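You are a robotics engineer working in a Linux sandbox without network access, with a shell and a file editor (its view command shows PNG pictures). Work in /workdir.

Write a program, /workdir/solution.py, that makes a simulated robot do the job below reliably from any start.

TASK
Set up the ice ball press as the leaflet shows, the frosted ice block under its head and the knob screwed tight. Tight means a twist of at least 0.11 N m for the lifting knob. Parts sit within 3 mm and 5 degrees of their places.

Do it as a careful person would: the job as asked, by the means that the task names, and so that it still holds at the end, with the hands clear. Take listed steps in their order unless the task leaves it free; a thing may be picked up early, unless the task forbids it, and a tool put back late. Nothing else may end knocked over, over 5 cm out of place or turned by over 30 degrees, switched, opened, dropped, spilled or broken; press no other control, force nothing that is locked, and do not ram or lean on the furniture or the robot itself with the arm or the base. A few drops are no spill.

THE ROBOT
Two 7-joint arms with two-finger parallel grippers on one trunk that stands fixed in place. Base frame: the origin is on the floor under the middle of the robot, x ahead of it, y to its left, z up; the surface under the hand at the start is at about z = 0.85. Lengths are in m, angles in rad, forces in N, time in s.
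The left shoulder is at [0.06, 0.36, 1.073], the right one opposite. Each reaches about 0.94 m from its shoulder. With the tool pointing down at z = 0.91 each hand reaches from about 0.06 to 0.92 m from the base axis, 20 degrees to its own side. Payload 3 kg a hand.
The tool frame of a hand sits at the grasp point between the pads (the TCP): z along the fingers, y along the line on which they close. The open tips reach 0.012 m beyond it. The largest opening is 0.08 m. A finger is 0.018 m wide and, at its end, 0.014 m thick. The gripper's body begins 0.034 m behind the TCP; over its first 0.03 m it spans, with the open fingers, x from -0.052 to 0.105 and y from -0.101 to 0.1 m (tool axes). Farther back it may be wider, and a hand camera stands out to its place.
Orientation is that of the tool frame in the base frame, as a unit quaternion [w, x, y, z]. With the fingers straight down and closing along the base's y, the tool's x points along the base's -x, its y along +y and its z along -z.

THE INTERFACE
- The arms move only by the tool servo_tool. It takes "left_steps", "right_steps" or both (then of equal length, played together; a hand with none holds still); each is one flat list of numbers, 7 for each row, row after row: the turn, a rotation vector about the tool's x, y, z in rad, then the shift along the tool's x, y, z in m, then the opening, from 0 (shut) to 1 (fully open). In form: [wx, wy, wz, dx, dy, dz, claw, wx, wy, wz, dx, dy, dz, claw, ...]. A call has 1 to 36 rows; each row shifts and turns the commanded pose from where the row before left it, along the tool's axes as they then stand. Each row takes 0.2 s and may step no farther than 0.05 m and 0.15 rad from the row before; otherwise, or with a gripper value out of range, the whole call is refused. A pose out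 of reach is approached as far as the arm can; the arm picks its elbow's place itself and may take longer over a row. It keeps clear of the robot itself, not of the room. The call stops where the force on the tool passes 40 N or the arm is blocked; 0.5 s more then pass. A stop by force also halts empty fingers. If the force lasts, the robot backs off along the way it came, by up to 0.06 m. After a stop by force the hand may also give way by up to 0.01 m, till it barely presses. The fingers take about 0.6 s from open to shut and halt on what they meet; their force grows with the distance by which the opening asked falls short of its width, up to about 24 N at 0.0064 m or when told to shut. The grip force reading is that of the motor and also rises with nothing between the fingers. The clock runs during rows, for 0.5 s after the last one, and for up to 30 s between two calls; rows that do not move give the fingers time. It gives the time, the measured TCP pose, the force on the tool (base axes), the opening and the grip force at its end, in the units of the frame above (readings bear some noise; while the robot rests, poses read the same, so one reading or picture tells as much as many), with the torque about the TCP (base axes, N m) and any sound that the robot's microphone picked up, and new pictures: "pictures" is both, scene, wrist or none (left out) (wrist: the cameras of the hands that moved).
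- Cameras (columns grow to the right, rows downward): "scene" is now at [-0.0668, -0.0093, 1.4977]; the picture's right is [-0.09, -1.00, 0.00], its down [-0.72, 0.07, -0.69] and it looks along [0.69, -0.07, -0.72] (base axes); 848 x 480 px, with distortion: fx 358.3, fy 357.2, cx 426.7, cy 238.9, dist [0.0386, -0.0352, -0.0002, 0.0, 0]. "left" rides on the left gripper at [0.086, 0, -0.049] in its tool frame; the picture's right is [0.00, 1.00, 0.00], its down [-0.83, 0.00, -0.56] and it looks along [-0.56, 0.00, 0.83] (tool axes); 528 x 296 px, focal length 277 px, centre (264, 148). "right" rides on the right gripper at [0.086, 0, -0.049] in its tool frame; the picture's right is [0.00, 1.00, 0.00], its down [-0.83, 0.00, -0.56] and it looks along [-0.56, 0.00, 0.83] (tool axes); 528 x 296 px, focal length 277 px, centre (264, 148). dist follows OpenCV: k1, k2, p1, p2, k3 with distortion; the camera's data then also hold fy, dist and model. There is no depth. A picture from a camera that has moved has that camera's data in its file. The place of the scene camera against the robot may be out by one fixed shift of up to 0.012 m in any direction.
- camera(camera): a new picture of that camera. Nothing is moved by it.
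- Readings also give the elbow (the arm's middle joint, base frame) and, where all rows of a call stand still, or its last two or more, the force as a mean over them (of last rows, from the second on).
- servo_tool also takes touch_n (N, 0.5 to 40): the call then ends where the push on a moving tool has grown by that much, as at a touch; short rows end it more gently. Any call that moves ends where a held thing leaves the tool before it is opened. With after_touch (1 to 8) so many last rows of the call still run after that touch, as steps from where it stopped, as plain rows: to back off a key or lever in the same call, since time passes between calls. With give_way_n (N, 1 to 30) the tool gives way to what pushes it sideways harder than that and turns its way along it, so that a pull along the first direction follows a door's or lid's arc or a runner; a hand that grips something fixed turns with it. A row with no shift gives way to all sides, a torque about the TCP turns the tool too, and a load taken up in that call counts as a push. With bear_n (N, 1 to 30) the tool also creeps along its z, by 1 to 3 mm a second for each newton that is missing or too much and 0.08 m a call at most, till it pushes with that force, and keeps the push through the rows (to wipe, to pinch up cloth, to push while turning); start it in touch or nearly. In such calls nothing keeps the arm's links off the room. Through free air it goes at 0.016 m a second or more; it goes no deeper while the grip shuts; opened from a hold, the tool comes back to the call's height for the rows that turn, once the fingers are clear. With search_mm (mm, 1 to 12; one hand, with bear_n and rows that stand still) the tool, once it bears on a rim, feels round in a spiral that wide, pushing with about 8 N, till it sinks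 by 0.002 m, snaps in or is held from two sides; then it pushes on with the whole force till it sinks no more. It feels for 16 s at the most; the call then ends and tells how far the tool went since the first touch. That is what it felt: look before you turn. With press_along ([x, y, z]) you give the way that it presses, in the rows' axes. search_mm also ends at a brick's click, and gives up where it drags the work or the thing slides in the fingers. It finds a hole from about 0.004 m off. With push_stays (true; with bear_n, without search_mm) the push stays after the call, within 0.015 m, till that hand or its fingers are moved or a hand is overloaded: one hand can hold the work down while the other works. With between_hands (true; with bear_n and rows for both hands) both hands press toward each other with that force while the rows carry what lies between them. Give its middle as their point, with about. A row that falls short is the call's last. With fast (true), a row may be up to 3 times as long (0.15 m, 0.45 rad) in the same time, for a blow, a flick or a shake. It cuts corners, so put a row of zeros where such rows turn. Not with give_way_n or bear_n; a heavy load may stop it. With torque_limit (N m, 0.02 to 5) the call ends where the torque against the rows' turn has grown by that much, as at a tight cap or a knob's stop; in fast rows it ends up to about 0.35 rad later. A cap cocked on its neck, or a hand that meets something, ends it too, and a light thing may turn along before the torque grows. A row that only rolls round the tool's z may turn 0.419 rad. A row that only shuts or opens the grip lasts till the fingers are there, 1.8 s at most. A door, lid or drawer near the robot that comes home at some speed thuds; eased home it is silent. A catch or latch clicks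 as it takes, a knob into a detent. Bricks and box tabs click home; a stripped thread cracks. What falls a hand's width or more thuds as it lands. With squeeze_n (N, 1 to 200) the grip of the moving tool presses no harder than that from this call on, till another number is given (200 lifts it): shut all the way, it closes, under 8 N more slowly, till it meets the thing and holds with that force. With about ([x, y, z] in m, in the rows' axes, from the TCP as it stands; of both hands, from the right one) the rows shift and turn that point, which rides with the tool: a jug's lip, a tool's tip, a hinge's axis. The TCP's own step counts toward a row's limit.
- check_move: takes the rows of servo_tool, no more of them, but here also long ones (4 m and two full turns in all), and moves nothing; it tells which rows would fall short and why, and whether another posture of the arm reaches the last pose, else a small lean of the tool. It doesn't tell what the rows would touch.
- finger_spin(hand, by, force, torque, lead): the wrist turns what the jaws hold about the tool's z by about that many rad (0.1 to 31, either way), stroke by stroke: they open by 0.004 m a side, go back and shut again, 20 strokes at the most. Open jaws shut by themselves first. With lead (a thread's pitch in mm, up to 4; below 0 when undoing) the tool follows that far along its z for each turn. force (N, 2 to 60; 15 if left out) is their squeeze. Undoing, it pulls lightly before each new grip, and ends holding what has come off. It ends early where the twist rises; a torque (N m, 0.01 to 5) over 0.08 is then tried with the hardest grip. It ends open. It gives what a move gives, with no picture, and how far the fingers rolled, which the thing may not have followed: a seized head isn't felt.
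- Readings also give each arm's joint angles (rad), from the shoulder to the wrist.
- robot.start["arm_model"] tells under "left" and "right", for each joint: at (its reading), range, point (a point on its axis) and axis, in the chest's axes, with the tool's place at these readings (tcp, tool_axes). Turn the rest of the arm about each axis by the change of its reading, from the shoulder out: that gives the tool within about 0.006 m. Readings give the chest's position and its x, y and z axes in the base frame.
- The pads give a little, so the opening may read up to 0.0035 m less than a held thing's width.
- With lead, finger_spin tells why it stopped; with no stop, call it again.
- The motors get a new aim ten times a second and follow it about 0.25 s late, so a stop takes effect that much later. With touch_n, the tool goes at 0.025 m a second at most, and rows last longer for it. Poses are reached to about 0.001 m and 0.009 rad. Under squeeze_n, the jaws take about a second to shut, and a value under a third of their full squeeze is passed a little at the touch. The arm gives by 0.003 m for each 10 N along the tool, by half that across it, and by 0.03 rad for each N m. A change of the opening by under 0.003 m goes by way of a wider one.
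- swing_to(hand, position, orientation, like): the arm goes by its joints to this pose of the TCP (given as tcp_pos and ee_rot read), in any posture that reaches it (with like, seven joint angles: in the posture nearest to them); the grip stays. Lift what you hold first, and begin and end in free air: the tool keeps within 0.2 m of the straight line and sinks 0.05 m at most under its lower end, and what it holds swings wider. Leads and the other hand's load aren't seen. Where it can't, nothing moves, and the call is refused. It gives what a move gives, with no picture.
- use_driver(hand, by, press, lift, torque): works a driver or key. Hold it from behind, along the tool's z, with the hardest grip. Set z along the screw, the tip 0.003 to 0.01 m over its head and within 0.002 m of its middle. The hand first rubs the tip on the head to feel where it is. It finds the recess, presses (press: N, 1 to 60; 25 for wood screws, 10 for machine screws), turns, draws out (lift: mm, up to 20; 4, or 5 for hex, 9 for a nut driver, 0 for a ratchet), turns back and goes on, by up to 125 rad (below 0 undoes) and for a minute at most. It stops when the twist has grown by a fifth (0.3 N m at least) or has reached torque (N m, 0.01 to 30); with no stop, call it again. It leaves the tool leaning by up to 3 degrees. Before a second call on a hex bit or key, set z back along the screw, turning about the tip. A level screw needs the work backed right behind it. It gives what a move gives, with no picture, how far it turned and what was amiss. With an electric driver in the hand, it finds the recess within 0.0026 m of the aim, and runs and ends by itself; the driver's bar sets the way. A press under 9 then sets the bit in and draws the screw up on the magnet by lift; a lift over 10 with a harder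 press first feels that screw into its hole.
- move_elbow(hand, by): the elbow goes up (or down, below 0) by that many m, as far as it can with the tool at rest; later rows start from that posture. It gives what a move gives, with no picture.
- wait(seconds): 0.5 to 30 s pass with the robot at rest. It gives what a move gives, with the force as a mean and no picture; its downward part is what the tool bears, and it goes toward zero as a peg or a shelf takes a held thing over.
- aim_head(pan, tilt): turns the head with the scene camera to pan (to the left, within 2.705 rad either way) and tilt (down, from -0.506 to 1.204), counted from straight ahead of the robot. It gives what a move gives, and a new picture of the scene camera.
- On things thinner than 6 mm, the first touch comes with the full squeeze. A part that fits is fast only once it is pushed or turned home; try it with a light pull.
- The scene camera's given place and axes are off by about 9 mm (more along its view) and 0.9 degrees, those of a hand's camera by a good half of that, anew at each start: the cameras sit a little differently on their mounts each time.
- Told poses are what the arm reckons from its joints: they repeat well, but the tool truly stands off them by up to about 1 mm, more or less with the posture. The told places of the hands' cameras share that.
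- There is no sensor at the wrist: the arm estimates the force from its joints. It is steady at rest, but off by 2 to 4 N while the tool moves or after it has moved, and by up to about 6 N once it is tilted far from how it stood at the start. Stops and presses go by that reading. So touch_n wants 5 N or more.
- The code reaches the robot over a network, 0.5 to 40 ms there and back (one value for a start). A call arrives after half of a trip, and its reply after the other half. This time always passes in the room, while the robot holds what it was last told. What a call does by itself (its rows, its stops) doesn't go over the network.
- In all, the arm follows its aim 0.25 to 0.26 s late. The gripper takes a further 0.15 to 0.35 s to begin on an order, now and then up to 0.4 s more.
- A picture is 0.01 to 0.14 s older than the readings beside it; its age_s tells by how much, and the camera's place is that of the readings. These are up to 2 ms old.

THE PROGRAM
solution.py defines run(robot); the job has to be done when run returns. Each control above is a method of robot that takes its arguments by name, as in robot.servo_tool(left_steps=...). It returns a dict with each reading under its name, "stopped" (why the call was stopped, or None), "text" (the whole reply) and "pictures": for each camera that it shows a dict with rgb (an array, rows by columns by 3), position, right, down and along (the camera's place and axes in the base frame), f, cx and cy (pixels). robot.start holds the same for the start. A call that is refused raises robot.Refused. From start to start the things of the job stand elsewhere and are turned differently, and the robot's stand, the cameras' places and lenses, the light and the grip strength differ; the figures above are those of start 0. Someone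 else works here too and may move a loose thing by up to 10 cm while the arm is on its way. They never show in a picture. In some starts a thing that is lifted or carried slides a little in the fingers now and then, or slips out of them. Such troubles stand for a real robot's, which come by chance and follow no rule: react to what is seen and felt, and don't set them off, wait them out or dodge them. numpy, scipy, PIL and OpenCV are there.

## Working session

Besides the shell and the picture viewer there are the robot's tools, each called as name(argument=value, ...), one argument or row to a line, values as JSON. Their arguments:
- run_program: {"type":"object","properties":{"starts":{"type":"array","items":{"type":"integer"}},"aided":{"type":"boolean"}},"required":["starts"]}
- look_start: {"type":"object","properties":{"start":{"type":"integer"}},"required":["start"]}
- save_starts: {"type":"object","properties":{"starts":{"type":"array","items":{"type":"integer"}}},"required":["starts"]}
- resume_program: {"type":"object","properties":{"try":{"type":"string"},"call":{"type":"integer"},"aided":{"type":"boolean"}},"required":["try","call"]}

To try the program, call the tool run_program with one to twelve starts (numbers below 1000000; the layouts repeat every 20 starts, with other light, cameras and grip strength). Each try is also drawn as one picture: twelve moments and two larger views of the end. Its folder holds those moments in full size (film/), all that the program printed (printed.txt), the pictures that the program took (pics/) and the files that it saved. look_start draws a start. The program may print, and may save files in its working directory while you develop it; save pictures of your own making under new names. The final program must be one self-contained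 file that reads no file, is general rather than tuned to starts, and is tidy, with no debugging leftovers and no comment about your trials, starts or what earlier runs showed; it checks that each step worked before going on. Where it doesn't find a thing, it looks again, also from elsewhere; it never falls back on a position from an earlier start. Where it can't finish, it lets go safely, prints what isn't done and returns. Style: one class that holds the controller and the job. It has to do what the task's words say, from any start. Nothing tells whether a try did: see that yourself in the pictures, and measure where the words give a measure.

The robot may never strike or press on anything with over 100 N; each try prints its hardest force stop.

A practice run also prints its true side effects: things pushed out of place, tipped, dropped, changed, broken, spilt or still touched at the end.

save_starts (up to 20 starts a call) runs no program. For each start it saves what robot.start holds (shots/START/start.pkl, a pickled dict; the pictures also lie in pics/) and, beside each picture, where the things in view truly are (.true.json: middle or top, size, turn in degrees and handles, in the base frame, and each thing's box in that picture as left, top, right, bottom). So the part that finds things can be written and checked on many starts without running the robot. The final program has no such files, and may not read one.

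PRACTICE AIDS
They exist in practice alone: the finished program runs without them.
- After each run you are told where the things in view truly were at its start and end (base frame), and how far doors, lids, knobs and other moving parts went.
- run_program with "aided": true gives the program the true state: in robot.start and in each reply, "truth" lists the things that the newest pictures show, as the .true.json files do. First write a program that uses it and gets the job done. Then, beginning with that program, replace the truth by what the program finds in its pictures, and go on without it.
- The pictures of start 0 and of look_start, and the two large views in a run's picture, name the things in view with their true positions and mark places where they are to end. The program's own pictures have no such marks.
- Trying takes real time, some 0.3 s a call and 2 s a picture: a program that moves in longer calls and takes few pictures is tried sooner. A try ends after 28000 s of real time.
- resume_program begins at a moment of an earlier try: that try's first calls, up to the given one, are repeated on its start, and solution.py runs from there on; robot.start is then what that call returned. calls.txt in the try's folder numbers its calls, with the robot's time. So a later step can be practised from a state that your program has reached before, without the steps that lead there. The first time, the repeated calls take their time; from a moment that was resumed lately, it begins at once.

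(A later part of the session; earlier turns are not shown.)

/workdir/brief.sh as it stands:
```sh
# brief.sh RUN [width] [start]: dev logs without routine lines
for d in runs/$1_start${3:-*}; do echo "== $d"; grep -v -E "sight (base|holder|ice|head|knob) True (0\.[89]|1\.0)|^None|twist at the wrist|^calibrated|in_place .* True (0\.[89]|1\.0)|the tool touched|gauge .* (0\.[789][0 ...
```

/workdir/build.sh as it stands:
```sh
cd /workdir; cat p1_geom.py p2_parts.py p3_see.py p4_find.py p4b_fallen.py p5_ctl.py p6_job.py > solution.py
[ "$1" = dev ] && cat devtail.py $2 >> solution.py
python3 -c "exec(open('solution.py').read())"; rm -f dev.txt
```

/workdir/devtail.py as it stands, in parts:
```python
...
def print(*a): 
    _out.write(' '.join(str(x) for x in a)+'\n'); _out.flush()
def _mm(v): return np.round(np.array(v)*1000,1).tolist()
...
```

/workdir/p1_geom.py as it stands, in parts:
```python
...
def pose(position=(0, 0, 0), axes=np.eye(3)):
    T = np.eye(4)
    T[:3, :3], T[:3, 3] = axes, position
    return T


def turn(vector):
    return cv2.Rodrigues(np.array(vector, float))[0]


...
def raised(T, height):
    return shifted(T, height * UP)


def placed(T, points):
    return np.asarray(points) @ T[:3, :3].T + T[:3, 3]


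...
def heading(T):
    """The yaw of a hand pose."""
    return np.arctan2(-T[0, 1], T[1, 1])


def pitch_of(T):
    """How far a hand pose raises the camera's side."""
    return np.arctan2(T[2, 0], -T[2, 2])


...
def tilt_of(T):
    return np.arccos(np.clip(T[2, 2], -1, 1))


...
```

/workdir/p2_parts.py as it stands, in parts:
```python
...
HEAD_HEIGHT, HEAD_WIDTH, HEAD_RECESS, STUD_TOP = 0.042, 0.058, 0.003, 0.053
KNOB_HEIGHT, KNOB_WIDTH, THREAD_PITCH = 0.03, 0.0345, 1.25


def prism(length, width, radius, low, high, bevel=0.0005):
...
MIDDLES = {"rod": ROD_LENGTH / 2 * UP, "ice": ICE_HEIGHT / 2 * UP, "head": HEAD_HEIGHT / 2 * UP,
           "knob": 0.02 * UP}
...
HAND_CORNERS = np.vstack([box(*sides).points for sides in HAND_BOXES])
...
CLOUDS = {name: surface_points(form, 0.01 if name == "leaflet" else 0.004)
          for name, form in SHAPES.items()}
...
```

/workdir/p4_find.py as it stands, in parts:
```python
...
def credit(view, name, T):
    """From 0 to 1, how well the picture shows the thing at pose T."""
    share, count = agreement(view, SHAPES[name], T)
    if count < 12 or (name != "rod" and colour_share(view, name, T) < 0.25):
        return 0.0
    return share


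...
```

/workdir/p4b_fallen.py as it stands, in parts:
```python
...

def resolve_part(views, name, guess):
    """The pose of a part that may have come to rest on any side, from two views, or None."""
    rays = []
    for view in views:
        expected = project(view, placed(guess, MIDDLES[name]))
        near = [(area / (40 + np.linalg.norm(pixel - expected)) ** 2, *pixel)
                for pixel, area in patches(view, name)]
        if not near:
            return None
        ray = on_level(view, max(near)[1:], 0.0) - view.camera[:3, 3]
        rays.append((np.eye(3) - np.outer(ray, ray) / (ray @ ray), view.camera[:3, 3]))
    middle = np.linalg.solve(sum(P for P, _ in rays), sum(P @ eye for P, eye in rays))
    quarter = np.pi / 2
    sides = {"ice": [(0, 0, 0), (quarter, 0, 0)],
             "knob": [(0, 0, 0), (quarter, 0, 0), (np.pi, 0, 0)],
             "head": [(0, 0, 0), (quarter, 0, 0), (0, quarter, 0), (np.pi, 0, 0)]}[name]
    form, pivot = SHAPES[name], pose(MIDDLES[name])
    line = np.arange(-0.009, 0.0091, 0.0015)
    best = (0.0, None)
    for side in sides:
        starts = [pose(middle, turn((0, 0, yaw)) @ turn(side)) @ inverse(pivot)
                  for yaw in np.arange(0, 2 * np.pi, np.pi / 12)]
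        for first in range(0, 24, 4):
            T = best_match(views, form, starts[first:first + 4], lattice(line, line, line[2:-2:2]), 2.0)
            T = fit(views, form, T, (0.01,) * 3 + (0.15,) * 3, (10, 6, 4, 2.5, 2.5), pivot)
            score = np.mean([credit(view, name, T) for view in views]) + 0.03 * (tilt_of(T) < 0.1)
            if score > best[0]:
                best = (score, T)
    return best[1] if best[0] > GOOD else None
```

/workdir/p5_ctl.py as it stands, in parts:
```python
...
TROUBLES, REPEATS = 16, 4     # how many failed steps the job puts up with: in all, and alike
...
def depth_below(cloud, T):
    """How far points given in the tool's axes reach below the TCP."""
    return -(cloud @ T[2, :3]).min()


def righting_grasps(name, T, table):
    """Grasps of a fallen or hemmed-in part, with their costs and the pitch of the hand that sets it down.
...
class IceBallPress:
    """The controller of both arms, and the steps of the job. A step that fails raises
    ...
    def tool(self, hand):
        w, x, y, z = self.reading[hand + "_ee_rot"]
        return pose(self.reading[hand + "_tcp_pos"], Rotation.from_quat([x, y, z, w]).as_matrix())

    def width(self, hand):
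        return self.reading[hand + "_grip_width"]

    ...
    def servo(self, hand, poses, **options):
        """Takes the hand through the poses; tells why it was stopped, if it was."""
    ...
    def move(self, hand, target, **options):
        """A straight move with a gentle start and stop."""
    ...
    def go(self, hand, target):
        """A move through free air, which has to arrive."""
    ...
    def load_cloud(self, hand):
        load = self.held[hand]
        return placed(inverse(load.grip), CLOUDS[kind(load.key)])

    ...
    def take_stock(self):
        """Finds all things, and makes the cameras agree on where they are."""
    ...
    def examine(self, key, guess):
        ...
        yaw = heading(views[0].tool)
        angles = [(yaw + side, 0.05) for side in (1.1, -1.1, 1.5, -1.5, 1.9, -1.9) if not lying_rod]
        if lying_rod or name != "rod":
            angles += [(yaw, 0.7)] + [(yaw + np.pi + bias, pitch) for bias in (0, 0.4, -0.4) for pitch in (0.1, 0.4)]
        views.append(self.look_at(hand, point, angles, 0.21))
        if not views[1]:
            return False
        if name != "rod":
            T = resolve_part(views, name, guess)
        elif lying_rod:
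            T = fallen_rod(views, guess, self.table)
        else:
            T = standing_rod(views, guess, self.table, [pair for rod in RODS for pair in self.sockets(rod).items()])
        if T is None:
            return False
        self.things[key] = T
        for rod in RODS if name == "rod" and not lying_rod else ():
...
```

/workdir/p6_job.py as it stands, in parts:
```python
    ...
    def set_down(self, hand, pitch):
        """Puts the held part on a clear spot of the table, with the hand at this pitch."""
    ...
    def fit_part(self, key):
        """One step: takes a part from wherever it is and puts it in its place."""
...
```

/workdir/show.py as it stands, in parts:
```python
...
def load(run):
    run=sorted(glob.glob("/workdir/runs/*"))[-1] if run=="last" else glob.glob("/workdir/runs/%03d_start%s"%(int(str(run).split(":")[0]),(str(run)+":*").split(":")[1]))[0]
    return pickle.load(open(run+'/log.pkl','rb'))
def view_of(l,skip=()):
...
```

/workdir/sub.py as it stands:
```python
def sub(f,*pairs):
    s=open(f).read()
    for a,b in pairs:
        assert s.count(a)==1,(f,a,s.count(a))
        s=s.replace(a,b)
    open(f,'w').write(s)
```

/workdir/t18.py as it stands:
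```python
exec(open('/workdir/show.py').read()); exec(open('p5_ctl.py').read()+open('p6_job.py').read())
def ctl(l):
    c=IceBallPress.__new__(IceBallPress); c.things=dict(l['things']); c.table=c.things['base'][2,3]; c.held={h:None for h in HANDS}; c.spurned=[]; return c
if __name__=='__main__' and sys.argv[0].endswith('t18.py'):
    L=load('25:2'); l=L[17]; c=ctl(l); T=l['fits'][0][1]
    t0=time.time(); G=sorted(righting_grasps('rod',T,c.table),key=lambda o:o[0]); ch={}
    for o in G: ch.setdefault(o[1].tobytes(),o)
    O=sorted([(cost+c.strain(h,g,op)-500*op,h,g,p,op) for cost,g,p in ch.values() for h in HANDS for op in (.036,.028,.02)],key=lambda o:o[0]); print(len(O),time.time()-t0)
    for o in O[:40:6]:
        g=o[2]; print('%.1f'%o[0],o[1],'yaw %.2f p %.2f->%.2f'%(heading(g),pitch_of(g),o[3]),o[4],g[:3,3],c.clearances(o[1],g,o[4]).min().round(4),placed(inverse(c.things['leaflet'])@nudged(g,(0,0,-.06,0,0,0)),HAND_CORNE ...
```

```bash
cd /workdir && cat sub.py && python3 - <<'E'
from sub import sub
sub('p4b_fallen.py',
('def resolve_part(views, name, guess):','def resolve_part(views, name, guess, table):'),
('''"knob": [(0, 0, 0), (quarter, 0, 0), (np.pi, 0, 0)],''','''"knob": [(0, 0, 0), (KNOB_LEAN, 0, 0), (quarter, 0, 0), (np.pi, 0, 0)],'''),
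('''            score = np.mean([credit(view, name, T) for view in views]) + 0.03 * (tilt_of(T) < 0.1)
''','''            sunk = max(table - 0.0015 - placed(T, CLOUDS[name])[:, 2].min(), 0)
            score = np.mean([credit(view, name, T) for view in views]) + 0.03 * (tilt_of(T) < 0.1) - 60 * sunk
'''))
sub('p2_parts.py',('KNOB_HEIGHT, KNOB_WIDTH, THREAD_PITCH = 0.03, 0.0345, 1.25\n','KNOB_HEIGHT, KNOB_WIDTH, THREAD_PITCH = 0.03, 0.0345, 1.25\nKNOB_LEAN = 1.13         # its tilt when it lies on the rims of its cap and its stem (rad)\n'))
sub('p5_ctl.py',('resolve_part(views, name, guess)','resolve_part(views, name, guess, self.table)'))
E
sh build.sh dev; cat show.py; cat > t30.py <<'E'
exec(open('/workdir/t18.py').read())
L=load('39:58')
for pair in ((45,46),(55,56),(65,66),(76,77)):
    c=ctl(L[pair[1]]); views=[view_of(L[i],['knob']) for i in pair]; t0=time.time()
    T=resolve_part(views,'knob',L[pair[0]]['guess'],c.table)
    print(pair,T is not None and ((placed(T,MIDDLES['knob'])*1000).round(1),np.degrees(tilt_of(T)).round(1),[round(credit(v,'knob',T),2) for v in views]),'%.1fs'%(time.time()-t0))
    if T is not None:
        G=sorted(righting_grasps('knob',T,c.table),key=lambda o:o[0])
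        for cost,g,p in G[:3]: print('   %.2f yaw %.2f pitch %.2f -> %.2f'%(cost,heading(g),pitch_of(g),p),(g[:3,3]*1000).round(1))
E
python3 t30.py
```

```text
def sub(f,*pairs):
    s=open(f).read()
    for a,b in pairs:
        assert s.count(a)==1,(f,a,s.count(a))
        s=s.replace(a,b)
    open(f,'w').write(s)
exec(open('/workdir/dev.py').read())
def kind(k): return k.split()[0]
def load(run):
    run=sorted(glob.glob("/workdir/runs/*"))[-1] if run=="last" else glob.glob("/workdir/runs/%03d_start%s"%(int(str(run).split(":")[0]),(str(run)+":*").split(":")[1]))[0]
    return pickle.load(open(run+'/log.pkl','rb'))
def view_of(l,skip=()):
    v=make_view(l['pic']); v.hand=l['hand']
    if 'camera' in l:
        v.camera,v.told,v.tool,v.opening=l['camera'],l['told'],l['tool'],l['opening']
        if v.tool is not None: v.covers=[(box(*s),v.tool) for s in finger_boxes(v.opening)]
        th=dict(l['things'])
        if l['held']: th[l['held'][0]]=v.tool@inverse(l['held'][1])
        v.covers+=[(b,T) for k,T in th.items() if k not in skip for b in SHAPES[kind(k)].solids]
    return v
if __name__=='__main__' and len(sys.argv)>2 and sys.argv[0].endswith('show.py'):
    L=load(sys.argv[1]); k=int(sys.argv[3]) if len(sys.argv)>3 else 1; bx=eval(sys.argv[4]) if len(sys.argv)>4 else None
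    ims=[]
    for i in eval(sys.argv[2]):
        l=L[i]; v=view_of(l,[n for n,_ in l['fits']])
        im=draw(v,[(SHAPES[kind(n)],T) for n,T in l['fits']],k,bx if l['hand']!='scene' else (160,90,688,386)).copy()
        cv2.putText(im,f"{i}{l['tag']}",(3,12),0,.45,(255,255,0)); ims.append(im)
    sheet(ims,max(1,1600//ims[0].shape[1]))
(45, 46) (array([ 471.3, -244.1,  867.8]), np.float64(64.2), [np.float64(1.0), np.float64(0.98)]) 1.4s
   0.25 yaw -0.22 pitch -0.35 -> 0.77 [ 471.3 -244.1  867.8]
   0.41 yaw -0.22 pitch -0.45 -> 0.67 [ 471.3 -244.1  867.8]
   1.00 yaw -0.22 pitch -0.35 -> 0.77 [ 467.4 -243.2  867.8]
(55, 56) (array([ 471.3, -244.2,  868.2]), np.float64(64.6), [np.float64(1.0), np.float64(1.0)]) 1.4s
   0.25 yaw -0.22 pitch -0.35 -> 0.78 [ 471.3 -244.2  868.2]
   0.41 yaw -0.22 pitch -0.45 -> 0.68 [ 471.3 -244.2  868.2]
   1.00 yaw -0.22 pitch -0.35 -> 0.78 [ 467.4 -243.3  868.2]
(65, 66) (array([ 471.3, -244.2,  868.2]), np.float64(64.3), [np.float64(1.0), np.float64(1.0)]) 1.4s
   0.25 yaw -0.22 pitch -0.35 -> 0.77 [ 471.3 -244.2  868.2]
   0.41 yaw -0.22 pitch -0.45 -> 0.67 [ 471.3 -244.2  868.2]
   1.00 yaw -0.22 pitch -0.35 -> 0.77 [ 467.4 -243.4  868.2]
(76, 77) (array([ 471.3, -244.3,  868.1]), np.float64(64.0), [np.float64(0.98), np.float64(1.0)]) 1.4s
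   0.25 yaw -0.22 pitch -0.35 -> 0.77 [ 471.3 -244.3  868.1]
   0.41 yaw -0.22 pitch -0.45 -> 0.67 [ 471.3 -244.3  868.1]
   1.00 yaw -0.22 pitch -0.35 -> 0.77 [ 467.4 -243.5  868.1]
```

run_program(
  starts=[58,61,62,63,64,65,66,67],
  aided=true,
)

```text
start 58: the program ran to its end; ended at 600 s after 307 calls; force stops 0; side effects: none; picture: runs/040_start58/film.png
truly, at the start (base frame, m): ice press base middle [0.467, -0.072, 0.878], turned -170.0 degrees; guide rod middle [0.582, 0.103, 0.913], turned -97.0 degrees; guide rod middle [0.642, 0.096, 0.913], turned -97.0 degrees; frosted ice block middle [0.479, 0.05, 0.872], turned -153.0 degrees; press head middle [0.515, -0.23, 0.876], turned 117.0 degrees; lifting knob middle [0.609, -0.073, 0.865], turned -88.0 degrees; mug middle [0.448, -0.5, 0.957], turned -120.0 degrees; kettle lid middle [0.709, -0.565, 1.125], turned to -0.0 degrees (shut 0.0, open 82.0); rod holder middle [0.612, 0.1, 0.865], turned -97.0 degrees; kettle middle [0.708, -0.593, 1.024], turned -90.0 degrees; kettle switch middle [0.611, -0.617, 0.948], turned to 0.0 degrees (shut 0.0, open 14.0); leaflet middle [0.801, -0.06, 0.983], turned -90.0 degrees; kettle base middle [0.708, -0.562, 0.921], turned -90.0 degrees
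truly, at the end (base frame, m): ice press base middle [0.467, -0.072, 0.878], turned -170.0 degrees; guide rod middle [0.502, -0.066, 0.937], turned -158.0 degrees; guide rod middle [0.431, -0.079, 0.937], turned -159.0 degrees; frosted ice block middle [0.467, -0.073, 0.925], turned -87.0 degrees; press head middle [0.467, -0.073, 0.97], turned -171.0 degrees; lifting knob middle [0.467, -0.073, 1.001], turned -155.0 degrees; mug middle [0.448, -0.5, 0.957], turned -120.0 degrees
truly, parts that move: kettle lid turns from 0 (shut) to 82 (open) degrees: -0 at the start, -0 to -0 on the way, -0 at the end; kettle switch turns from 0 (shut) to 14 (open) degrees: 0 at the start, 0 to 0 on the way, 0 at the end

start 61: the program ran to its end; ended at 471 s after 223 calls; force stops 0; side effects: none; picture: runs/040_start61/film.png
truly, at the start (base frame, m): ice press base middle [0.602, 0.11, 0.878], turned 1.0 degrees; guide rod middle [0.527, 0.243, 0.913], turned -86.0 degrees; guide rod middle [0.587, 0.247, 0.913], turned -86.0 degrees; frosted ice block middle [0.62, -0.052, 0.872], turned 125.0 degrees; press head middle [0.616, -0.181, 0.876], turned -31.0 degrees; lifting knob middle [0.503, -0.03, 0.865], turned 33.0 degrees; leaflet middle [0.849, 0.03, 0.983], turned -90.0 degrees; rod holder middle [0.557, 0.245, 0.865], turned -86.0 degrees; kettle lid middle [0.759, -0.465, 1.125], turned to -0.0 degrees (shut 0.0, open 82.0); mug middle [0.498, -0.4, 0.957], turned -120.0 degrees; kettle middle [0.758, -0.493, 1.024], turned -90.0 degrees; kettle base middle [0.758, -0.462, 0.921], turned -90.0 degrees; kettle switch middle [0.662, -0.517, 0.948], turned to 0.0 degrees (shut 0.0, open 14.0)
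truly, at the end (base frame, m): ice press base middle [0.602, 0.11, 0.878], turned 1.0 degrees; guide rod middle [0.566, 0.11, 0.937], turned -168.0 degrees; guide rod middle [0.638, 0.112, 0.937], turned -167.0 degrees; frosted ice block middle [0.601, 0.111, 0.925], turned 111.0 degrees; press head middle [0.601, 0.111, 0.97], turned 0.0 degrees; lifting knob middle [0.601, 0.111, 1.001], turned 106.0 degrees; mug middle [0.498, -0.4, 0.957], turned -120.0 degrees; rod holder middle [0.556, 0.245, 0.865], turned -87.0 degrees
truly, parts that move: kettle lid turns from 0 (shut) to 82 (open) degrees: -0 at the start, -0 to -0 on the way, -0 at the end; kettle switch turns from 0 (shut) to 14 (open) degrees: 0 at the start, 0 to 0 on the way, 0 at the end; under counter fridge door turns from 0 (shut) to 112 (open) degrees: 0 at the start, 0 to 0 on the way, 0 at the end

start 62: the program ran to its end; ended at 421 s after 190 calls; force stops 0; side effects: none; picture: runs/040_start62/film.png
truly, at the start (base frame, m): ice press base middle [0.571, 0.09, 0.878], turned 29.0 degrees; guide rod middle [0.54, 0.243, 0.913], turned -99.0 degrees; guide rod middle [0.6, 0.233, 0.913], turned -99.0 degrees; frosted ice block middle [0.416, 0.144, 0.872], turned -65.0 degrees; press head middle [0.575, -0.081, 0.876], turned -103.0 degrees; lifting knob middle [0.46, -0.118, 0.865], turned -74.0 degrees; leaflet middle [0.792, -0.012, 0.983], turned -90.0 degrees; rod holder middle [0.57, 0.238, 0.865], turned -99.0 degrees; kettle lid middle [0.709, -0.465, 1.125], turned to -0.0 degrees (shut 0.0, open 82.0); mug middle [0.448, -0.4, 0.957], turned -120.0 degrees; kettle middle [0.708, -0.493, 1.024], turned -90.0 degrees; kettle base middle [0.708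, -0.462, 0.921], turned -90.0 degrees; kettle switch middle [0.612, -0.517, 0.948], turned to 0.0 degrees (shut 0.0, open 14.0)
truly, at the end (base frame, m): ice press base middle [0.571, 0.09, 0.878], turned 29.0 degrees; guide rod middle [0.603, 0.107, 0.937], turned -140.0 degrees; guide rod middle [0.539, 0.072, 0.937], turned -141.0 degrees; frosted ice block middle [0.571, 0.089, 0.925], turned -21.0 degrees; press head middle [0.571, 0.09, 0.97], turned -153.0 degrees; lifting knob middle [0.571, 0.09, 1.001], turned 14.0 degrees; mug middle [0.448, -0.4, 0.957], turned -120.0 degrees; kettle switch middle [0.612, -0.517, 0.948], turned to 0.0 degrees (shut 0.0, open 14.0)
truly, parts that move: kettle lid turns from 0 (shut) to 82 (open) degrees: -0 at the start, -0 to -0 on the way, -0 at the end; kettle switch turns from 0 (shut) to 14 (open) degrees: 0 at the start, 0 to 0 on the way, 0 at the end

start 63: the program ran to its end; ended at 467 s after 238 calls; force stops 0; side effects: none; picture: runs/040_start63/film.png
truly, at the start (base frame, m): ice press base middle [0.51, 0.069, 0.878], turned -121.0 degrees; guide rod middle [0.422, 0.272, 0.913], turned -87.0 degrees; guide rod middle [0.482, 0.275, 0.913], turned -87.0 degrees; frosted ice block middle [0.491, -0.116, 0.872], turned 16.0 degrees; press head middle [0.343, 0.023, 0.876], turned 61.0 degrees; lifting knob middle [0.547, 0.236, 0.865], turned -102.0 degrees; kettle lid middle [0.659, -0.415, 1.125], turned to -0.0 degrees (shut 0.0, open 82.0); rod holder middle [0.452, 0.273, 0.865], turned -87.0 degrees; leaflet middle [0.731, 0.049, 0.983], turned -86.0 degrees; kettle middle [0.658, -0.443, 1.024], turned -90.0 degrees; mug middle [0.398, -0.35, 0.957],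 turned -120.0 degrees; kettle base middle [0.658, -0.412, 0.921], turned -90.0 degrees; kettle switch middle [0.562, -0.467, 0.948], turned to 0.0 degrees (shut 0.0, open 14.0)
truly, at the end (base frame, m): ice press base middle [0.51, 0.069, 0.878], turned -121.0 degrees; guide rod middle [0.491, 0.038, 0.937], turned -109.0 degrees; guide rod middle [0.528, 0.099, 0.937], turned -110.0 degrees; frosted ice block middle [0.509, 0.068, 0.925], turned 62.0 degrees; press head middle [0.509, 0.068, 0.97], turned 58.0 degrees; lifting knob middle [0.509, 0.068, 1.001], turned -75.0 degrees; mug middle [0.398, -0.35, 0.957], turned -120.0 degrees; rod holder middle [0.452, 0.273, 0.865], turned -87.0 degrees; kettle lid middle [0.659, -0.415, 1.125], turned to -0.0 degrees (shut 0.0, open 82.0); kettle switch middle [0.562, -0.467, 0.948], turned to 0.0 degrees (shut 0.0, open 14.0); mug middle [0.438, -0.65, 0.957], turned -70.0 degrees; kettle middle [0.658, -0.443, 1.024], turned -90.0 degrees
truly, parts that move: kettle lid turns from 0 (shut) to 82 (open) degrees: -0 at the start, -0 to -0 on the way, -0 at the end; kettle switch turns from 0 (shut) to 14 (open) degrees: 0 at the start, 0 to 0 on the way, 0 at the end; under counter fridge door turns from 0 (shut) to 112 (open) degrees: 0 at the start, 0 to 0 on the way, 0 at the end

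start 64: the program ran to its end; ended at 451 s after 228 calls; force stops 0; side effects: none; picture: runs/040_start64/film.png
truly, at the start (base frame, m): ice press base middle [0.55, -0.07, 0.878], turned -90.0 degrees; guide rod middle [0.53, 0.137, 0.913], turned -72.0 degrees; guide rod middle [0.587, 0.155, 0.913], turned -72.0 degrees; frosted ice block middle [0.538, 0.046, 0.872], turned -92.0 degrees; press head middle [0.421, -0.09, 0.876], turned 27.0 degrees; lifting knob middle [0.456, 0.072, 0.865], turned 15.0 degrees; rod holder middle [0.559, 0.146, 0.865], turned -72.0 degrees; mug middle [0.448, -0.5, 0.957], turned -120.0 degrees; leaflet middle [0.799, -0.07, 0.983], turned -90.0 degrees; kettle lid middle [0.709, -0.565, 1.125], turned to -0.0 degrees (shut 0.0, open 82.0)
truly, at the end (base frame, m): ice press base middle [0.55, -0.07, 0.878], turned -90.0 degrees; guide rod middle [0.55, -0.106, 0.937], turned -57.0 degrees; guide rod middle [0.55, -0.034, 0.937], turned -57.0 degrees; frosted ice block middle [0.551, -0.07, 0.925], turned -106.0 degrees; press head middle [0.55, -0.07, 0.97], turned 89.0 degrees; lifting knob middle [0.55, -0.07, 1.001], turned 14.0 degrees; mug middle [0.448, -0.5, 0.957], turned -120.0 degrees
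truly, parts that move: kettle lid turns from 0 (shut) to 82 (open) degrees: -0 at the start, -0 to -0 on the way, -0 at the end; kettle switch turns from 0 (shut) to 14 (open) degrees: 0 at the start, 0 to 0 on the way, 0 at the end; under counter fridge door turns from 0 (shut) to 112 (open) degrees: 0 at the start, 0 to 0 on the way, 0 at the end

start 65: the program ran to its end; ended at 453 s after 221 calls; force stops 0; side effects: none; picture: runs/040_start65/film.png
truly, at the start (base frame, m): ice press base middle [0.464, 0.013, 0.878], turned 90.0 degrees; guide rod middle [0.482, 0.162, 0.913], turned -59.0 degrees; guide rod middle [0.533, 0.193, 0.913], turned -59.0 degrees; frosted ice block middle [0.606, -0.077, 0.872], turned -178.0 degrees; press head middle [0.559, -0.199, 0.876], turned -122.0 degrees; lifting knob middle [0.45, -0.196, 0.865], turned 138.0 degrees; rod holder middle [0.507, 0.177, 0.865], turned -59.0 degrees; kettle lid middle [0.709, -0.515, 1.125], turned to -0.0 degrees (shut 0.0, open 82.0); mug middle [0.448, -0.45, 0.957], turned -120.0 degrees; leaflet middle [0.778, 0.016, 0.983], turned -83.0 degrees; kettle middle [0.708, -0.543, 1.024], turned -90.0 degrees; kettle base middle [0.708, -0.512, 0.921], turned -90.0 degrees; kettle switch middle [0.612, -0.567, 0.948], turned to 0.0 degrees (shut 0.0, open 14.0)
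truly, at the end (base frame, m): ice press base middle [0.464, 0.013, 0.878], turned 90.0 degrees; guide rod middle [0.463, -0.023, 0.937], turned -44.0 degrees; guide rod middle [0.465, 0.049, 0.937], turned -46.0 degrees; frosted ice block middle [0.464, 0.012, 0.925], turned -103.0 degrees; press head middle [0.464, 0.013, 0.97], turned -93.0 degrees; lifting knob middle [0.464, 0.013, 1.001], turned -169.0 degrees; mug middle [0.448, -0.45, 0.957], turned -120.0 degrees; rod holder middle [0.507, 0.177, 0.865], turned -59.0 degrees
truly, parts that move: kettle lid turns from 0 (shut) to 82 (open) degrees: -0 at the start, -0 to -0 on the way, -0 at the end; kettle switch turns from 0 (shut) to 14 (open) degrees: 0 at the start, 0 to 0 on the way, 0 at the end

start 66: the program ran to its end; ended at 466 s after 224 calls; force stops 0; side effects: none; picture: runs/040_start66/film.png
truly, at the start (base frame, m): ice press base middle [0.518, -0.084, 0.878], turned -22.0 degrees; guide rod middle [0.596, 0.158, 0.913], turned -87.0 degrees; guide rod middle [0.656, 0.162, 0.913], turned -87.0 degrees; frosted ice block middle [0.462, 0.12, 0.872], turned -97.0 degrees; press head middle [0.535, -0.265, 0.876], turned 152.0 degrees; lifting knob middle [0.569, 0.057, 0.865], turned -119.0 degrees; rod holder middle [0.626, 0.16, 0.865], turned -87.0 degrees; mug middle [0.448, -0.5, 0.957], turned -120.0 degrees; kettle lid middle [0.709, -0.565, 1.125], turned to -0.0 degrees (shut 0.0, open 82.0); kettle middle [0.708, -0.593, 1.024], turned -90.0 degrees; kettle switch middle [0.611, -0.617, 0.948], turned to 0.0 degrees (shut 0.0, open 14.0); leaflet middle [0.768, -0.104, 0.983], turned -85.0 degrees; kettle base middle [0.708, -0.562, 0.921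], turned -90.0 degrees
truly, at the end (base frame, m): ice press base middle [0.518, -0.084, 0.878], turned -22.0 degrees; guide rod middle [0.551, -0.097, 0.937], turned 169.0 degrees; guide rod middle [0.484, -0.071, 0.937], turned 170.0 degrees; frosted ice block middle [0.517, -0.084, 0.925], turned -89.0 degrees; press head middle [0.517, -0.084, 0.97], turned 158.0 degrees; lifting knob middle [0.517, -0.084, 1.001], turned 114.0 degrees; mug middle [0.448, -0.5, 0.957], turned -120.0 degrees
truly, parts that move: kettle lid turns from 0 (shut) to 82 (open) degrees: -0 at the start, -0 to -0 on the way, -0 at the end; kettle switch turns from 0 (shut) to 14 (open) degrees: 0 at the start, 0 to 0 on the way, 0 at the end

start 67: the program ran to its end; ended at 483 s after 206 calls; force stops 0; side effects: none; picture: runs/040_start67/film.png
truly, at the start (base frame, m): ice press base middle [0.514, 0.076, 0.878], turned 148.0 degrees; guide rod middle [0.478, 0.245, 0.913], turned -96.0 degrees; guide rod middle [0.538, 0.239, 0.913], turned -96.0 degrees; frosted ice block middle [0.402, 0.224, 0.872], turned 168.0 degrees; press head middle [0.511, -0.16, 0.876], turned -118.0 degrees; lifting knob middle [0.582, -0.06, 0.865], turned 142.0 degrees; rod holder middle [0.508, 0.242, 0.865], turned -96.0 degrees; leaflet middle [0.749, 0.03, 0.983], turned -90.0 degrees; mug middle [0.398, -0.4, 0.957], turned -120.0 degrees; kettle lid middle [0.659, -0.465, 1.125], turned to -0.0 degrees (shut 0.0, open 82.0); kettle middle [0.658, -0.493, 1.024], turned -90.0 degrees; kettle base middle [0.658, -0.462, 0.921], turned -90.0 degrees; kettle switch middle [0.561, -0.517, 0.948], turned to 0.0 degrees (shut 0.0, open 14.0)
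truly, at the end (base frame, m): ice press base middle [0.514, 0.076, 0.878], turned 148.0 degrees; guide rod middle [0.483, 0.095, 0.937], turned 159.0 degrees; guide rod middle [0.544, 0.056, 0.937], turned 158.0 degrees; frosted ice block middle [0.513, 0.076, 0.925], turned 149.0 degrees; press head middle [0.513, 0.076, 0.97], turned 146.0 degrees; lifting knob middle [0.513, 0.076, 1.001], turned -138.0 degrees; mug middle [0.398, -0.4, 0.957], turned -120.0 degrees; kettle lid middle [0.659, -0.465, 1.125], turned to -0.0 degrees (shut 0.0, open 82.0); kettle switch middle [0.561, -0.517, 0.948], turned to 0.0 degrees (shut 0.0, open 14.0); rod holder middle [0.508, 0.242, 0.865], turned -96.0 degrees; mug middle [0.438, -0.7, 0.957], turned -70.0 degrees
truly, parts that move: kettle lid turns from 0 (shut) to 82 (open) degrees: -0 at the start, -0 to -0 on the way, -0 at the end; kettle switch turns from 0 (shut) to 14 (open) degrees: 0 at the start, 0 to 0 on the way, 0 at the end
```

```bash
cd /workdir; cat q.sh; sh q.sh 040; for d in runs/040_*; do echo $d; cat $d/printed.txt; done
```

```text
# q.sh RUN [start]: only the notable lines
sh brief.sh $1 ${3:-165} "${2:-*}" 200 | grep -v -E "height -?[01]\.[0-9]$|sight leaflet True|knob height [78]|swing_to|in_place .* True|in_place .* False 0\.[0-4]|^The press is|gauge head 0\.[56]" | sed 's/; the commanded pose is now the measured one//; s/stopped in row//'
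== runs/040_start58
  [123 servo_tool t=170.0] [' 2 (left hand): the held thing left the tool']
Trouble: the ice slipped out of the fingers
#27 examine ice guess [466.8, -74.5, 872.6] -> False truth [([0.478, 0.035, 0.872], 0)]
#29 examine ice guess [479.7, 33.4, 872.6] -> err [0.6, -0.2, -0.2] 0.0 tilt 0.5/0 truth [([0.478, 0.035, 0.872], 0)]
== runs/040_start61
== runs/040_start62
== runs/040_start63
  [62 servo_tool t=90.0] [' 3 (left hand): the held thing left the tool']
Trouble: the rod 1 slipped out of the fingers
#17 examine rod guess [422.2, 270.9, 912.9] -> err [-0.1, -0.5, -0.1] 0.0 tilt 0.9/0 truth [([0.422, 0.271, 0.913], 0), ([0.482, 0.275, 0.913], 0)]
== runs/040_start64
== runs/040_start65
== runs/040_start66
== runs/040_start67
knob height 11.4
  [187 servo_tool t=276.3] ['the right tool went since the first touch: [-0.0016, -0.0015, -0.0034]']
runs/040_start58
runs/040_start61
runs/040_start62
runs/040_start63
runs/040_start64
runs/040_start65
runs/040_start66
runs/040_start67
```

```bash
cd /workdir && cat devtail.py; tail -25 runs/040_start65/dev.txt | cut -c1-260
```

```text
# ---- development logging (not part of the final program)
import pickle as _pk, traceback as _tb
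_NAMES={'ice press base':'base','guide rod':'rod','frosted ice block':'ice','press head':'head','lifting knob':'knob','rod holder':'holder','leaflet':'leaflet'}
_out=open('dev.txt','w'); _pics=[]; _state={'truth':None,'n':0,'prev':{}}
_print=print
def print(*a): 
    _out.write(' '.join(str(x) for x in a)+'\n'); _out.flush()
def _mm(v): return np.round(np.array(v)*1000,1).tolist()
class _Robot:
    def __init__(s,r): s._r=r; s.start=r.start; s.Refused=r.Refused
    def __getattr__(s,n):
        def f(**kw):
            r=getattr(s._r,n)(**kw); _state['n']+=1
            extra=[x[:150] for x in r['text'].split('\n') if not x.startswith(('left','right','chest','head','time','taken','fingers rolled','strokes')) and 'changed by as much' not in x]
            extra=[x for x in extra if x!='every row is in reach' and not x.startswith(('hardest press','stops so far'))]
            if n=='swing_to': extra.append(str(np.round(_state['read'][kw['hand']+'_joint angles'],1))+'->'+str(np.round(r[kw['hand']+'_joint angles'],1)))
            if extra: print('  [%d %s t=%s]'%(_state['n'],n,r.get('time')),extra)
            if n=='camera':
                _state['truth']=r.get('truth'); _pics.append(dict(call=_state['n'],hand=kw['camera'],pic=r['pictures'][kw['camera']],truth=r.get('truth'),read=_state.get('read'),fits=[],tag=''))
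            elif n!='check_move': _state['read']={k:v for k,v in r.items() if k not in ('pictures','truth','text')}
            return r
        return f
def _vs(name,T):
    c=[t for t in _state['truth'] or [] if _NAMES.get(t['name'])==name]
    if not c: return ''
    mid=placed(T,(0,.097*(name=='leaflet'),{'leaflet':.133,'base':.028,'rod':.055,'ice':.022,'head':.0265,'knob':.015,'holder':.015}[name]))
    t=min(c,key=lambda t:np.linalg.norm(mid-t['centre']))
    dy=np.degrees(wrapped(yaw_of(T)-np.radians(t['yaw']+90*(name=='holder')),SYMMETRY[name])) if SYMMETRY[name] else 0
    return 'err %s %.1f tilt %.1f/%s'%(_mm(mid-t['centre']),dy,np.degrees(tilt_of(T)),t['tilt'])
def _wrap(name,after):
    f=getattr(IceBallPress,name)
    def g(self,*a,**k):
        r=f(self,*a,**k); after(self,r,*a); return r
    setattr(IceBallPress,name,g)
def _look(s,v,cam): _pics[-1].update(told=v.told,camera=v.camera,things=dict(s.things),tool=getattr(v,'tool',None),opening=getattr(v,'opening',None),held=s.held.get(cam) and (s.held[cam].key,s.held[cam].grip.copy()))
def _sight(s,ok,v,name,*a):
    T=s.things[name]; s.cover(v,name); _pics[-1]['fits'].append((name,T)); _pics[-1]['tag']+=' sight '+name
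    print('#%d'%(len(_pics)-1),v.hand[0],'sight',name,ok,'%.2f'%credit(v,kind(name),T),_vs(kind(name),T))
def _intool(name,v):
    c=[t for t in _state['truth'] or [] if _NAMES.get(t['name'])==name]
    if not c: return ''
    t=min(c,key=lambda t:np.linalg.norm(v.tool[:3,3]-t['centre']))
    return 'true in tool %s tilt %s'%(_mm(placed(inverse(v.tool),t['centre'])),t['tilt'])
def _gauge(s,r,v,*a):
    l=s.held[v.hand]; T=v.tool@inverse(l.grip); _pics[-1]['fits'].append((l.key,T)); _pics[-1]['tag']+=' gauge '+l.key; s.cover(v,l.key)
    print('#%d'%(len(_pics)-1),v.hand[0],'gauge',l.key,'%.2f'%credit(v,kind(l.key),T),_vs(kind(l.key),T),_intool(kind(l.key),v))
def _true(name): return [(t['centre'],t['tilt']) for t in _state['truth'] or [] if _NAMES.get(t['name'])==name]
def _inp(s,ok,v,key):
    print('#%d'%(len(_pics)-1),'in_place',key,ok,'%.2f'%_state['credit'])
def _exam(s,ok,key,guess):
    name=kind(key); T=s.things[key] if ok else None
    print('#%d'%(len(_pics)-1),'examine',name,'guess',_mm(placed(guess,MIDDLES[name])),'->',T is not None and _vs(name,T),'truth',_true(name))
    for p in _pics[-2:]: p['fits'].append((name,T if T is not None else guess)); p['guess']=guess; p['tag']+=' examine'
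_credit=credit
def credit(*a):
    _state['credit']=_credit(*a); return _state['credit']
_wrap('lower',lambda s,r,h,d:print(s.held[h].key,'height %.1f'%(r*1000)))
_wrap('in_place',_inp); _wrap('examine',_exam)
_wrap('set_down',lambda s,r,h,p:print('set down',h,'pitch %.2f'%p,'yaw %.2f'%heading(s.aim[h]),_mm(s.aim[h][:3,3]),'elbow',s.reading[h+'_elbow']))
_wrap('look',_look); _wrap('sight',_sight); _wrap('gauge',_gauge)
_wrap('calibrate',lambda s,r,h:print('calibrated',h,_mm(s.mount[h][:3,3]),'table',_mm(s.table),_vs('base',s.things['base'])))
def run(robot):
    try: IceBallPress(_Robot(robot)).run()
    except Exception: print(_tb.format_exc()[-700:]); _print('EXC',_tb.format_exc()[-150:])
    finally: _pk.dump(_pics,open('log.pkl','wb'))
#20 in_place rod 2 True 0.75
#21 r sight ice True 0.99 err [0.2, 0.0, -0.3] 0.0 tilt 0.0/0
#22 r sight ice True 0.99 err [0.4, -0.0, -0.3] 0.0 tilt 0.0/0
#24 r sight base True 0.97 err [0.6, -0.7, -0.3] 0.4 tilt 0.0/0
#24 r gauge ice 0.87 err [0.7, -0.3, -0.7] 0.0 tilt 0.5/0 true in tool [-0.9, 0.8, 22.2] tilt 0
ice height -0.1
#25 in_place ice True 0.98
#26 r sight head True 1.00 err [0.5, -0.1, -0.2] 0.2 tilt 0.5/0
#27 r sight head True 1.00 err [0.5, -0.1, -0.2] 0.2 tilt 0.5/0
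#29 r sight base True 1.00 err [0.6, -0.5, -0.3] 0.4 tilt 0.0/0
#29 r gauge head 0.59 err [0.6, 0.2, -0.8] 0.3 tilt 0.4/0 true in tool [0.2, 0.7, 6.8] tilt 0
head height -0.3
#30 in_place head True 0.99
#31 r sight knob True 0.93 err [0.7, -0.0, -0.3] -7.8 tilt 0.0/0
#32 r sight knob True 1.00 err [0.4, -0.0, -0.3] -14.5 tilt 0.0/0
#34 r sight head True 1.00 err [1.6, -0.2, 0.2] 0.9 tilt 0.8/0
#34 r gauge knob 1.00 err [0.8, 0.2, 0.5] -13.9 tilt 0.2/0 true in tool [0.3, -0.0, 11.4] tilt 0
knob height 8.0
  [208 finger_spin t=433.9] ['stopped: the twist at the wrist rose to the torque asked for']
#35 in_place head True 0.99
#35 in_place knob True 1.00
#36 l sight base True 1.00 err [-0.4, -0.3, -0.3] -0.2 tilt 0.0/0
#36 in_place head True 0.99
#36 in_place knob True 1.00
The press is set up and the knob is tight.
```

```bash
cd /workdir && cat hook_ex.py; cat h.py 2>/dev/null | head -5; cat ex.sh; cat build.sh; grep -n "knob" runs/039_start58/dev.txt | cut -c1-220 | head -30
```

```text
# dev hook: drops parts again and again, to exercise the recovery
_rng=np.random.default_rng(int(__import__('time').time()*1000)%100000)
_plan=PLAN
TROUBLES=60; REPEATS=4
def _work(self):
    if not self.calibrated: self.take_stock()
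    while _plan: self.fit_part(_plan[0])
def _insert(self,hand):
    key=_plan.pop(0); print('GOT',key,_state['n'])
    if not _plan or _plan[0]!=key:
        self.set_down(hand,0.); raise RuntimeError('next %d'%len(_plan))
    rod=kind(key)=='rod'; a=self.aim[hand]
    a=raised(a,self.table+_rng.uniform(.06,.09)+depth_below(self.load_cloud(hand),a)-a[2,3]); self.go(hand,a)
    b=self.over_seat(hand,.06,0); way=(b-a)[:3,3]*(1,1,0)
    a=shifted(a,way*_rng.uniform(0,.3))@pose(axes=turn((0,_rng.uniform(-.1,.1) if rod else _rng.choice([-.9,.9,1.2]),0))); self.go(hand,a)
    if not rod:
        a=raised(a,self.table+.012+max(depth_below(self.load_cloud(hand),a),depth_below(HAND_CORNERS,a))-a[2,3]); self.move(hand,a,touch_n=6); a=self.aim[hand]
    self.held[hand]=None; print('DROP',key,_mm(a[:3,3]),'pitch %.1f'%pitch_of(a)); self.opening[hand]=self.width(hand)+.006
    self.servo(hand,[shifted(a,way/np.linalg.norm(way)*.006*k) for k in range(1,5)]+[]) if rod else self.servo(hand,[a]*4)
    self.held[hand]=None; self.last_seen[key]=self.tool(hand); raise RuntimeError('dropped %d'%len(_plan))
IceBallPress.work=_work; IceBallPress.insert=_insert

# dev hook: drops parts again and again, to exercise the recovery
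_rng=np.random.default_rng(int(__import__('time').time()*1000)%100000)
_plan=['head']*3+['ice']*3+['knob']*4
TROUBLES=60; REPEATS=4
# ex.sh RUN [start]: compact log of an exercise run
for d in runs/$1_start${2:-*}; do echo "== $d"; grep -E "^(GOT|DROP|Trouble|set down|Not done)|examine|Error|force on" $d/dev.txt | grep -v "Trouble: dropped" | sed -E 's/, \(\[[^)]*0\.913\], 0\)//; s/\(\[[^)]*0\.913\], 0\), //; s/ elbow.*//; s/\.[0-9](,|\])/\1/g; s/examine [a-z]* guess//; s/truth/T/' | awk '/-> False/{n++; last=$0; next} {if(n){print "  x" n, last; n=0} print}' | cut -c1-130; done
cd /workdir; cat p1_geom.py p2_parts.py p3_see.py p4_find.py p4b_fallen.py p5_ctl.py p6_job.py > solution.py
[ "$1" = dev ] && cat devtail.py $2 >> solution.py
python3 -c "exec(open('solution.py').read())"; rm -f dev.txt
47:#34 r sight knob True 0.96 err [0.1, 1.2, 0.6] -14.9 tilt 0.0/0
49:Trouble: the knob slipped out of the fingers
52:#36 in_place knob False 0.05
54:#41 examine knob guess [599.3, -145.5, 872.6] -> err [-0.1, 1.0, 1.3] 2.7 tilt 179.0/180 truth [([0.608, -0.149, 0.865], 180)]
57:#46 examine knob guess [468.8, -244.2, 872.6] -> err [-4.0, 1.7, -5.8] -5.8 tilt 2.7/64 truth [([0.475, -0.246, 0.866], 64)]
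58:#47 r sight knob True 0.78 err [-3.7, 3.0, -5.8] 12.9 tilt 2.7/64
59:#48 r sight knob True 0.62 err [-3.4, 3.6, -5.9] -9.1 tilt 2.7/64
60:#49 r sight knob True 0.67 err [-6.7, 1.4, -0.4] 13.0 tilt 0.0/64
61:#50 r sight knob False 0.52 err [-6.7, 1.4, -0.4] 13.0 tilt 0.0/64
62:Trouble: the knob is not where it was
65:#51 in_place knob False 0.07
67:#56 examine knob guess [468.7, -244.6, 872.6] -> err [-4.4, 2.0, -5.2] 10.0 tilt 0.6/64 truth [([0.475, -0.246, 0.866], 64)]
68:#57 r sight knob True 0.68 err [-3.3, 3.2, -5.2] -10.3 tilt 0.6/64
69:Trouble: the knob is no longer between the fingers
72:#60 r sight knob False 0.44 err [-3.3, 3.2, -5.2] -10.3 tilt 0.6/64
73:Trouble: the knob is not where it was
76:#61 in_place knob False 0.11
78:#66 examine knob guess [468.8, -244.4, 872.6] -> err [-4.0, 1.8, -5.6] 11.6 tilt 2.1/64 truth [([0.475, -0.246, 0.866], 64)]
79:#67 r sight knob True 0.64 err [-3.2, 3.5, -5.6] -12.4 tilt 2.1/64
80:Trouble: the knob is no longer between the fingers
83:#70 r sight knob True 0.94 err [-138.0, -0.7, -0.4] 7.7 tilt 0.0/64
84:#71 r sight knob False 0.00 err [-138.0, -0.7, -0.4] 7.7 tilt 0.0/64
85:Trouble: the knob is not where it was
88:#72 in_place knob False 0.07
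90:#77 examine knob guess [464.8, -244.2, 872.6] -> err [-4.0, 2.4, -6.5] -13.3 tilt 2.7/64 truth [([0.475, -0.246, 0.866], 64)]
91:#78 r sight knob False 0.41 err [-4.0, 2.4, -6.5] -13.3 tilt 2.7/64
92:Trouble: the knob is not where it was
95:#79 in_place knob False 0.07
97:Not done: the knob is not in place; the knob is not tight
```

```bash
cd /workdir && python3 show.py 39:58 "[69,70,71,46]" 1
```

```text
(no output)
```

View /workdir/v/a.png

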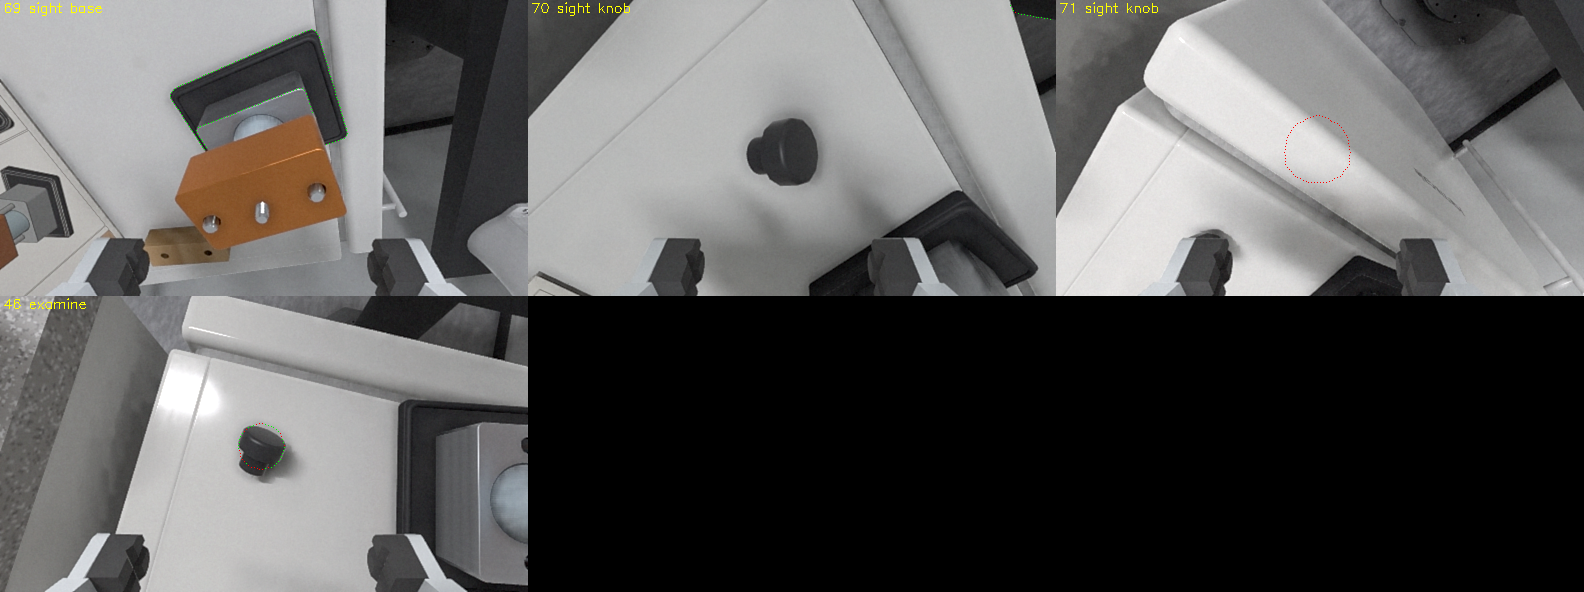

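```bash
cd /workdir && cat > h.py <<'E'

# dev hook: lays the knob down tilted, to exercise the recovery
_plan=['knob']*3
TROUBLES=60; REPEATS=4
def _work(self):
    if not self.calibrated: self.take_stock()
    while _plan: self.fit_part(_plan[0])
def _insert(self,hand):
    key=_plan.pop(0); print('GOT',key,_state['n'])
    if not _plan:
        self.set_down(hand,0.); raise RuntimeError('next %d'%len(_plan))
    a=self.aim[hand]
    a=raised(a,.06); self.go(hand,a)
    a=a@pose(axes=turn((0,1.05,0))); self.go(hand,a)
    a=raised(a,self.table+.003+max(depth_below(self.load_cloud(hand),a),depth_below(HAND_CORNERS,a))-a[2,3]); self.move(hand,a,touch_n=6); a=self.aim[hand]
    self.held[hand]=None; print('DROP',key,_mm(a[:3,3]),'pitch %.1f'%pitch_of(a)); self.opening[hand]=self.width(hand)+.006
    self.servo(hand,[a]*4)
    self.last_seen[key]=self.tool(hand); raise RuntimeError('dropped %d'%len(_plan))
IceBallPress.work=_work; IceBallPress.insert=_insert
E
sh build.sh dev h.py
```

```text
(no output)
```

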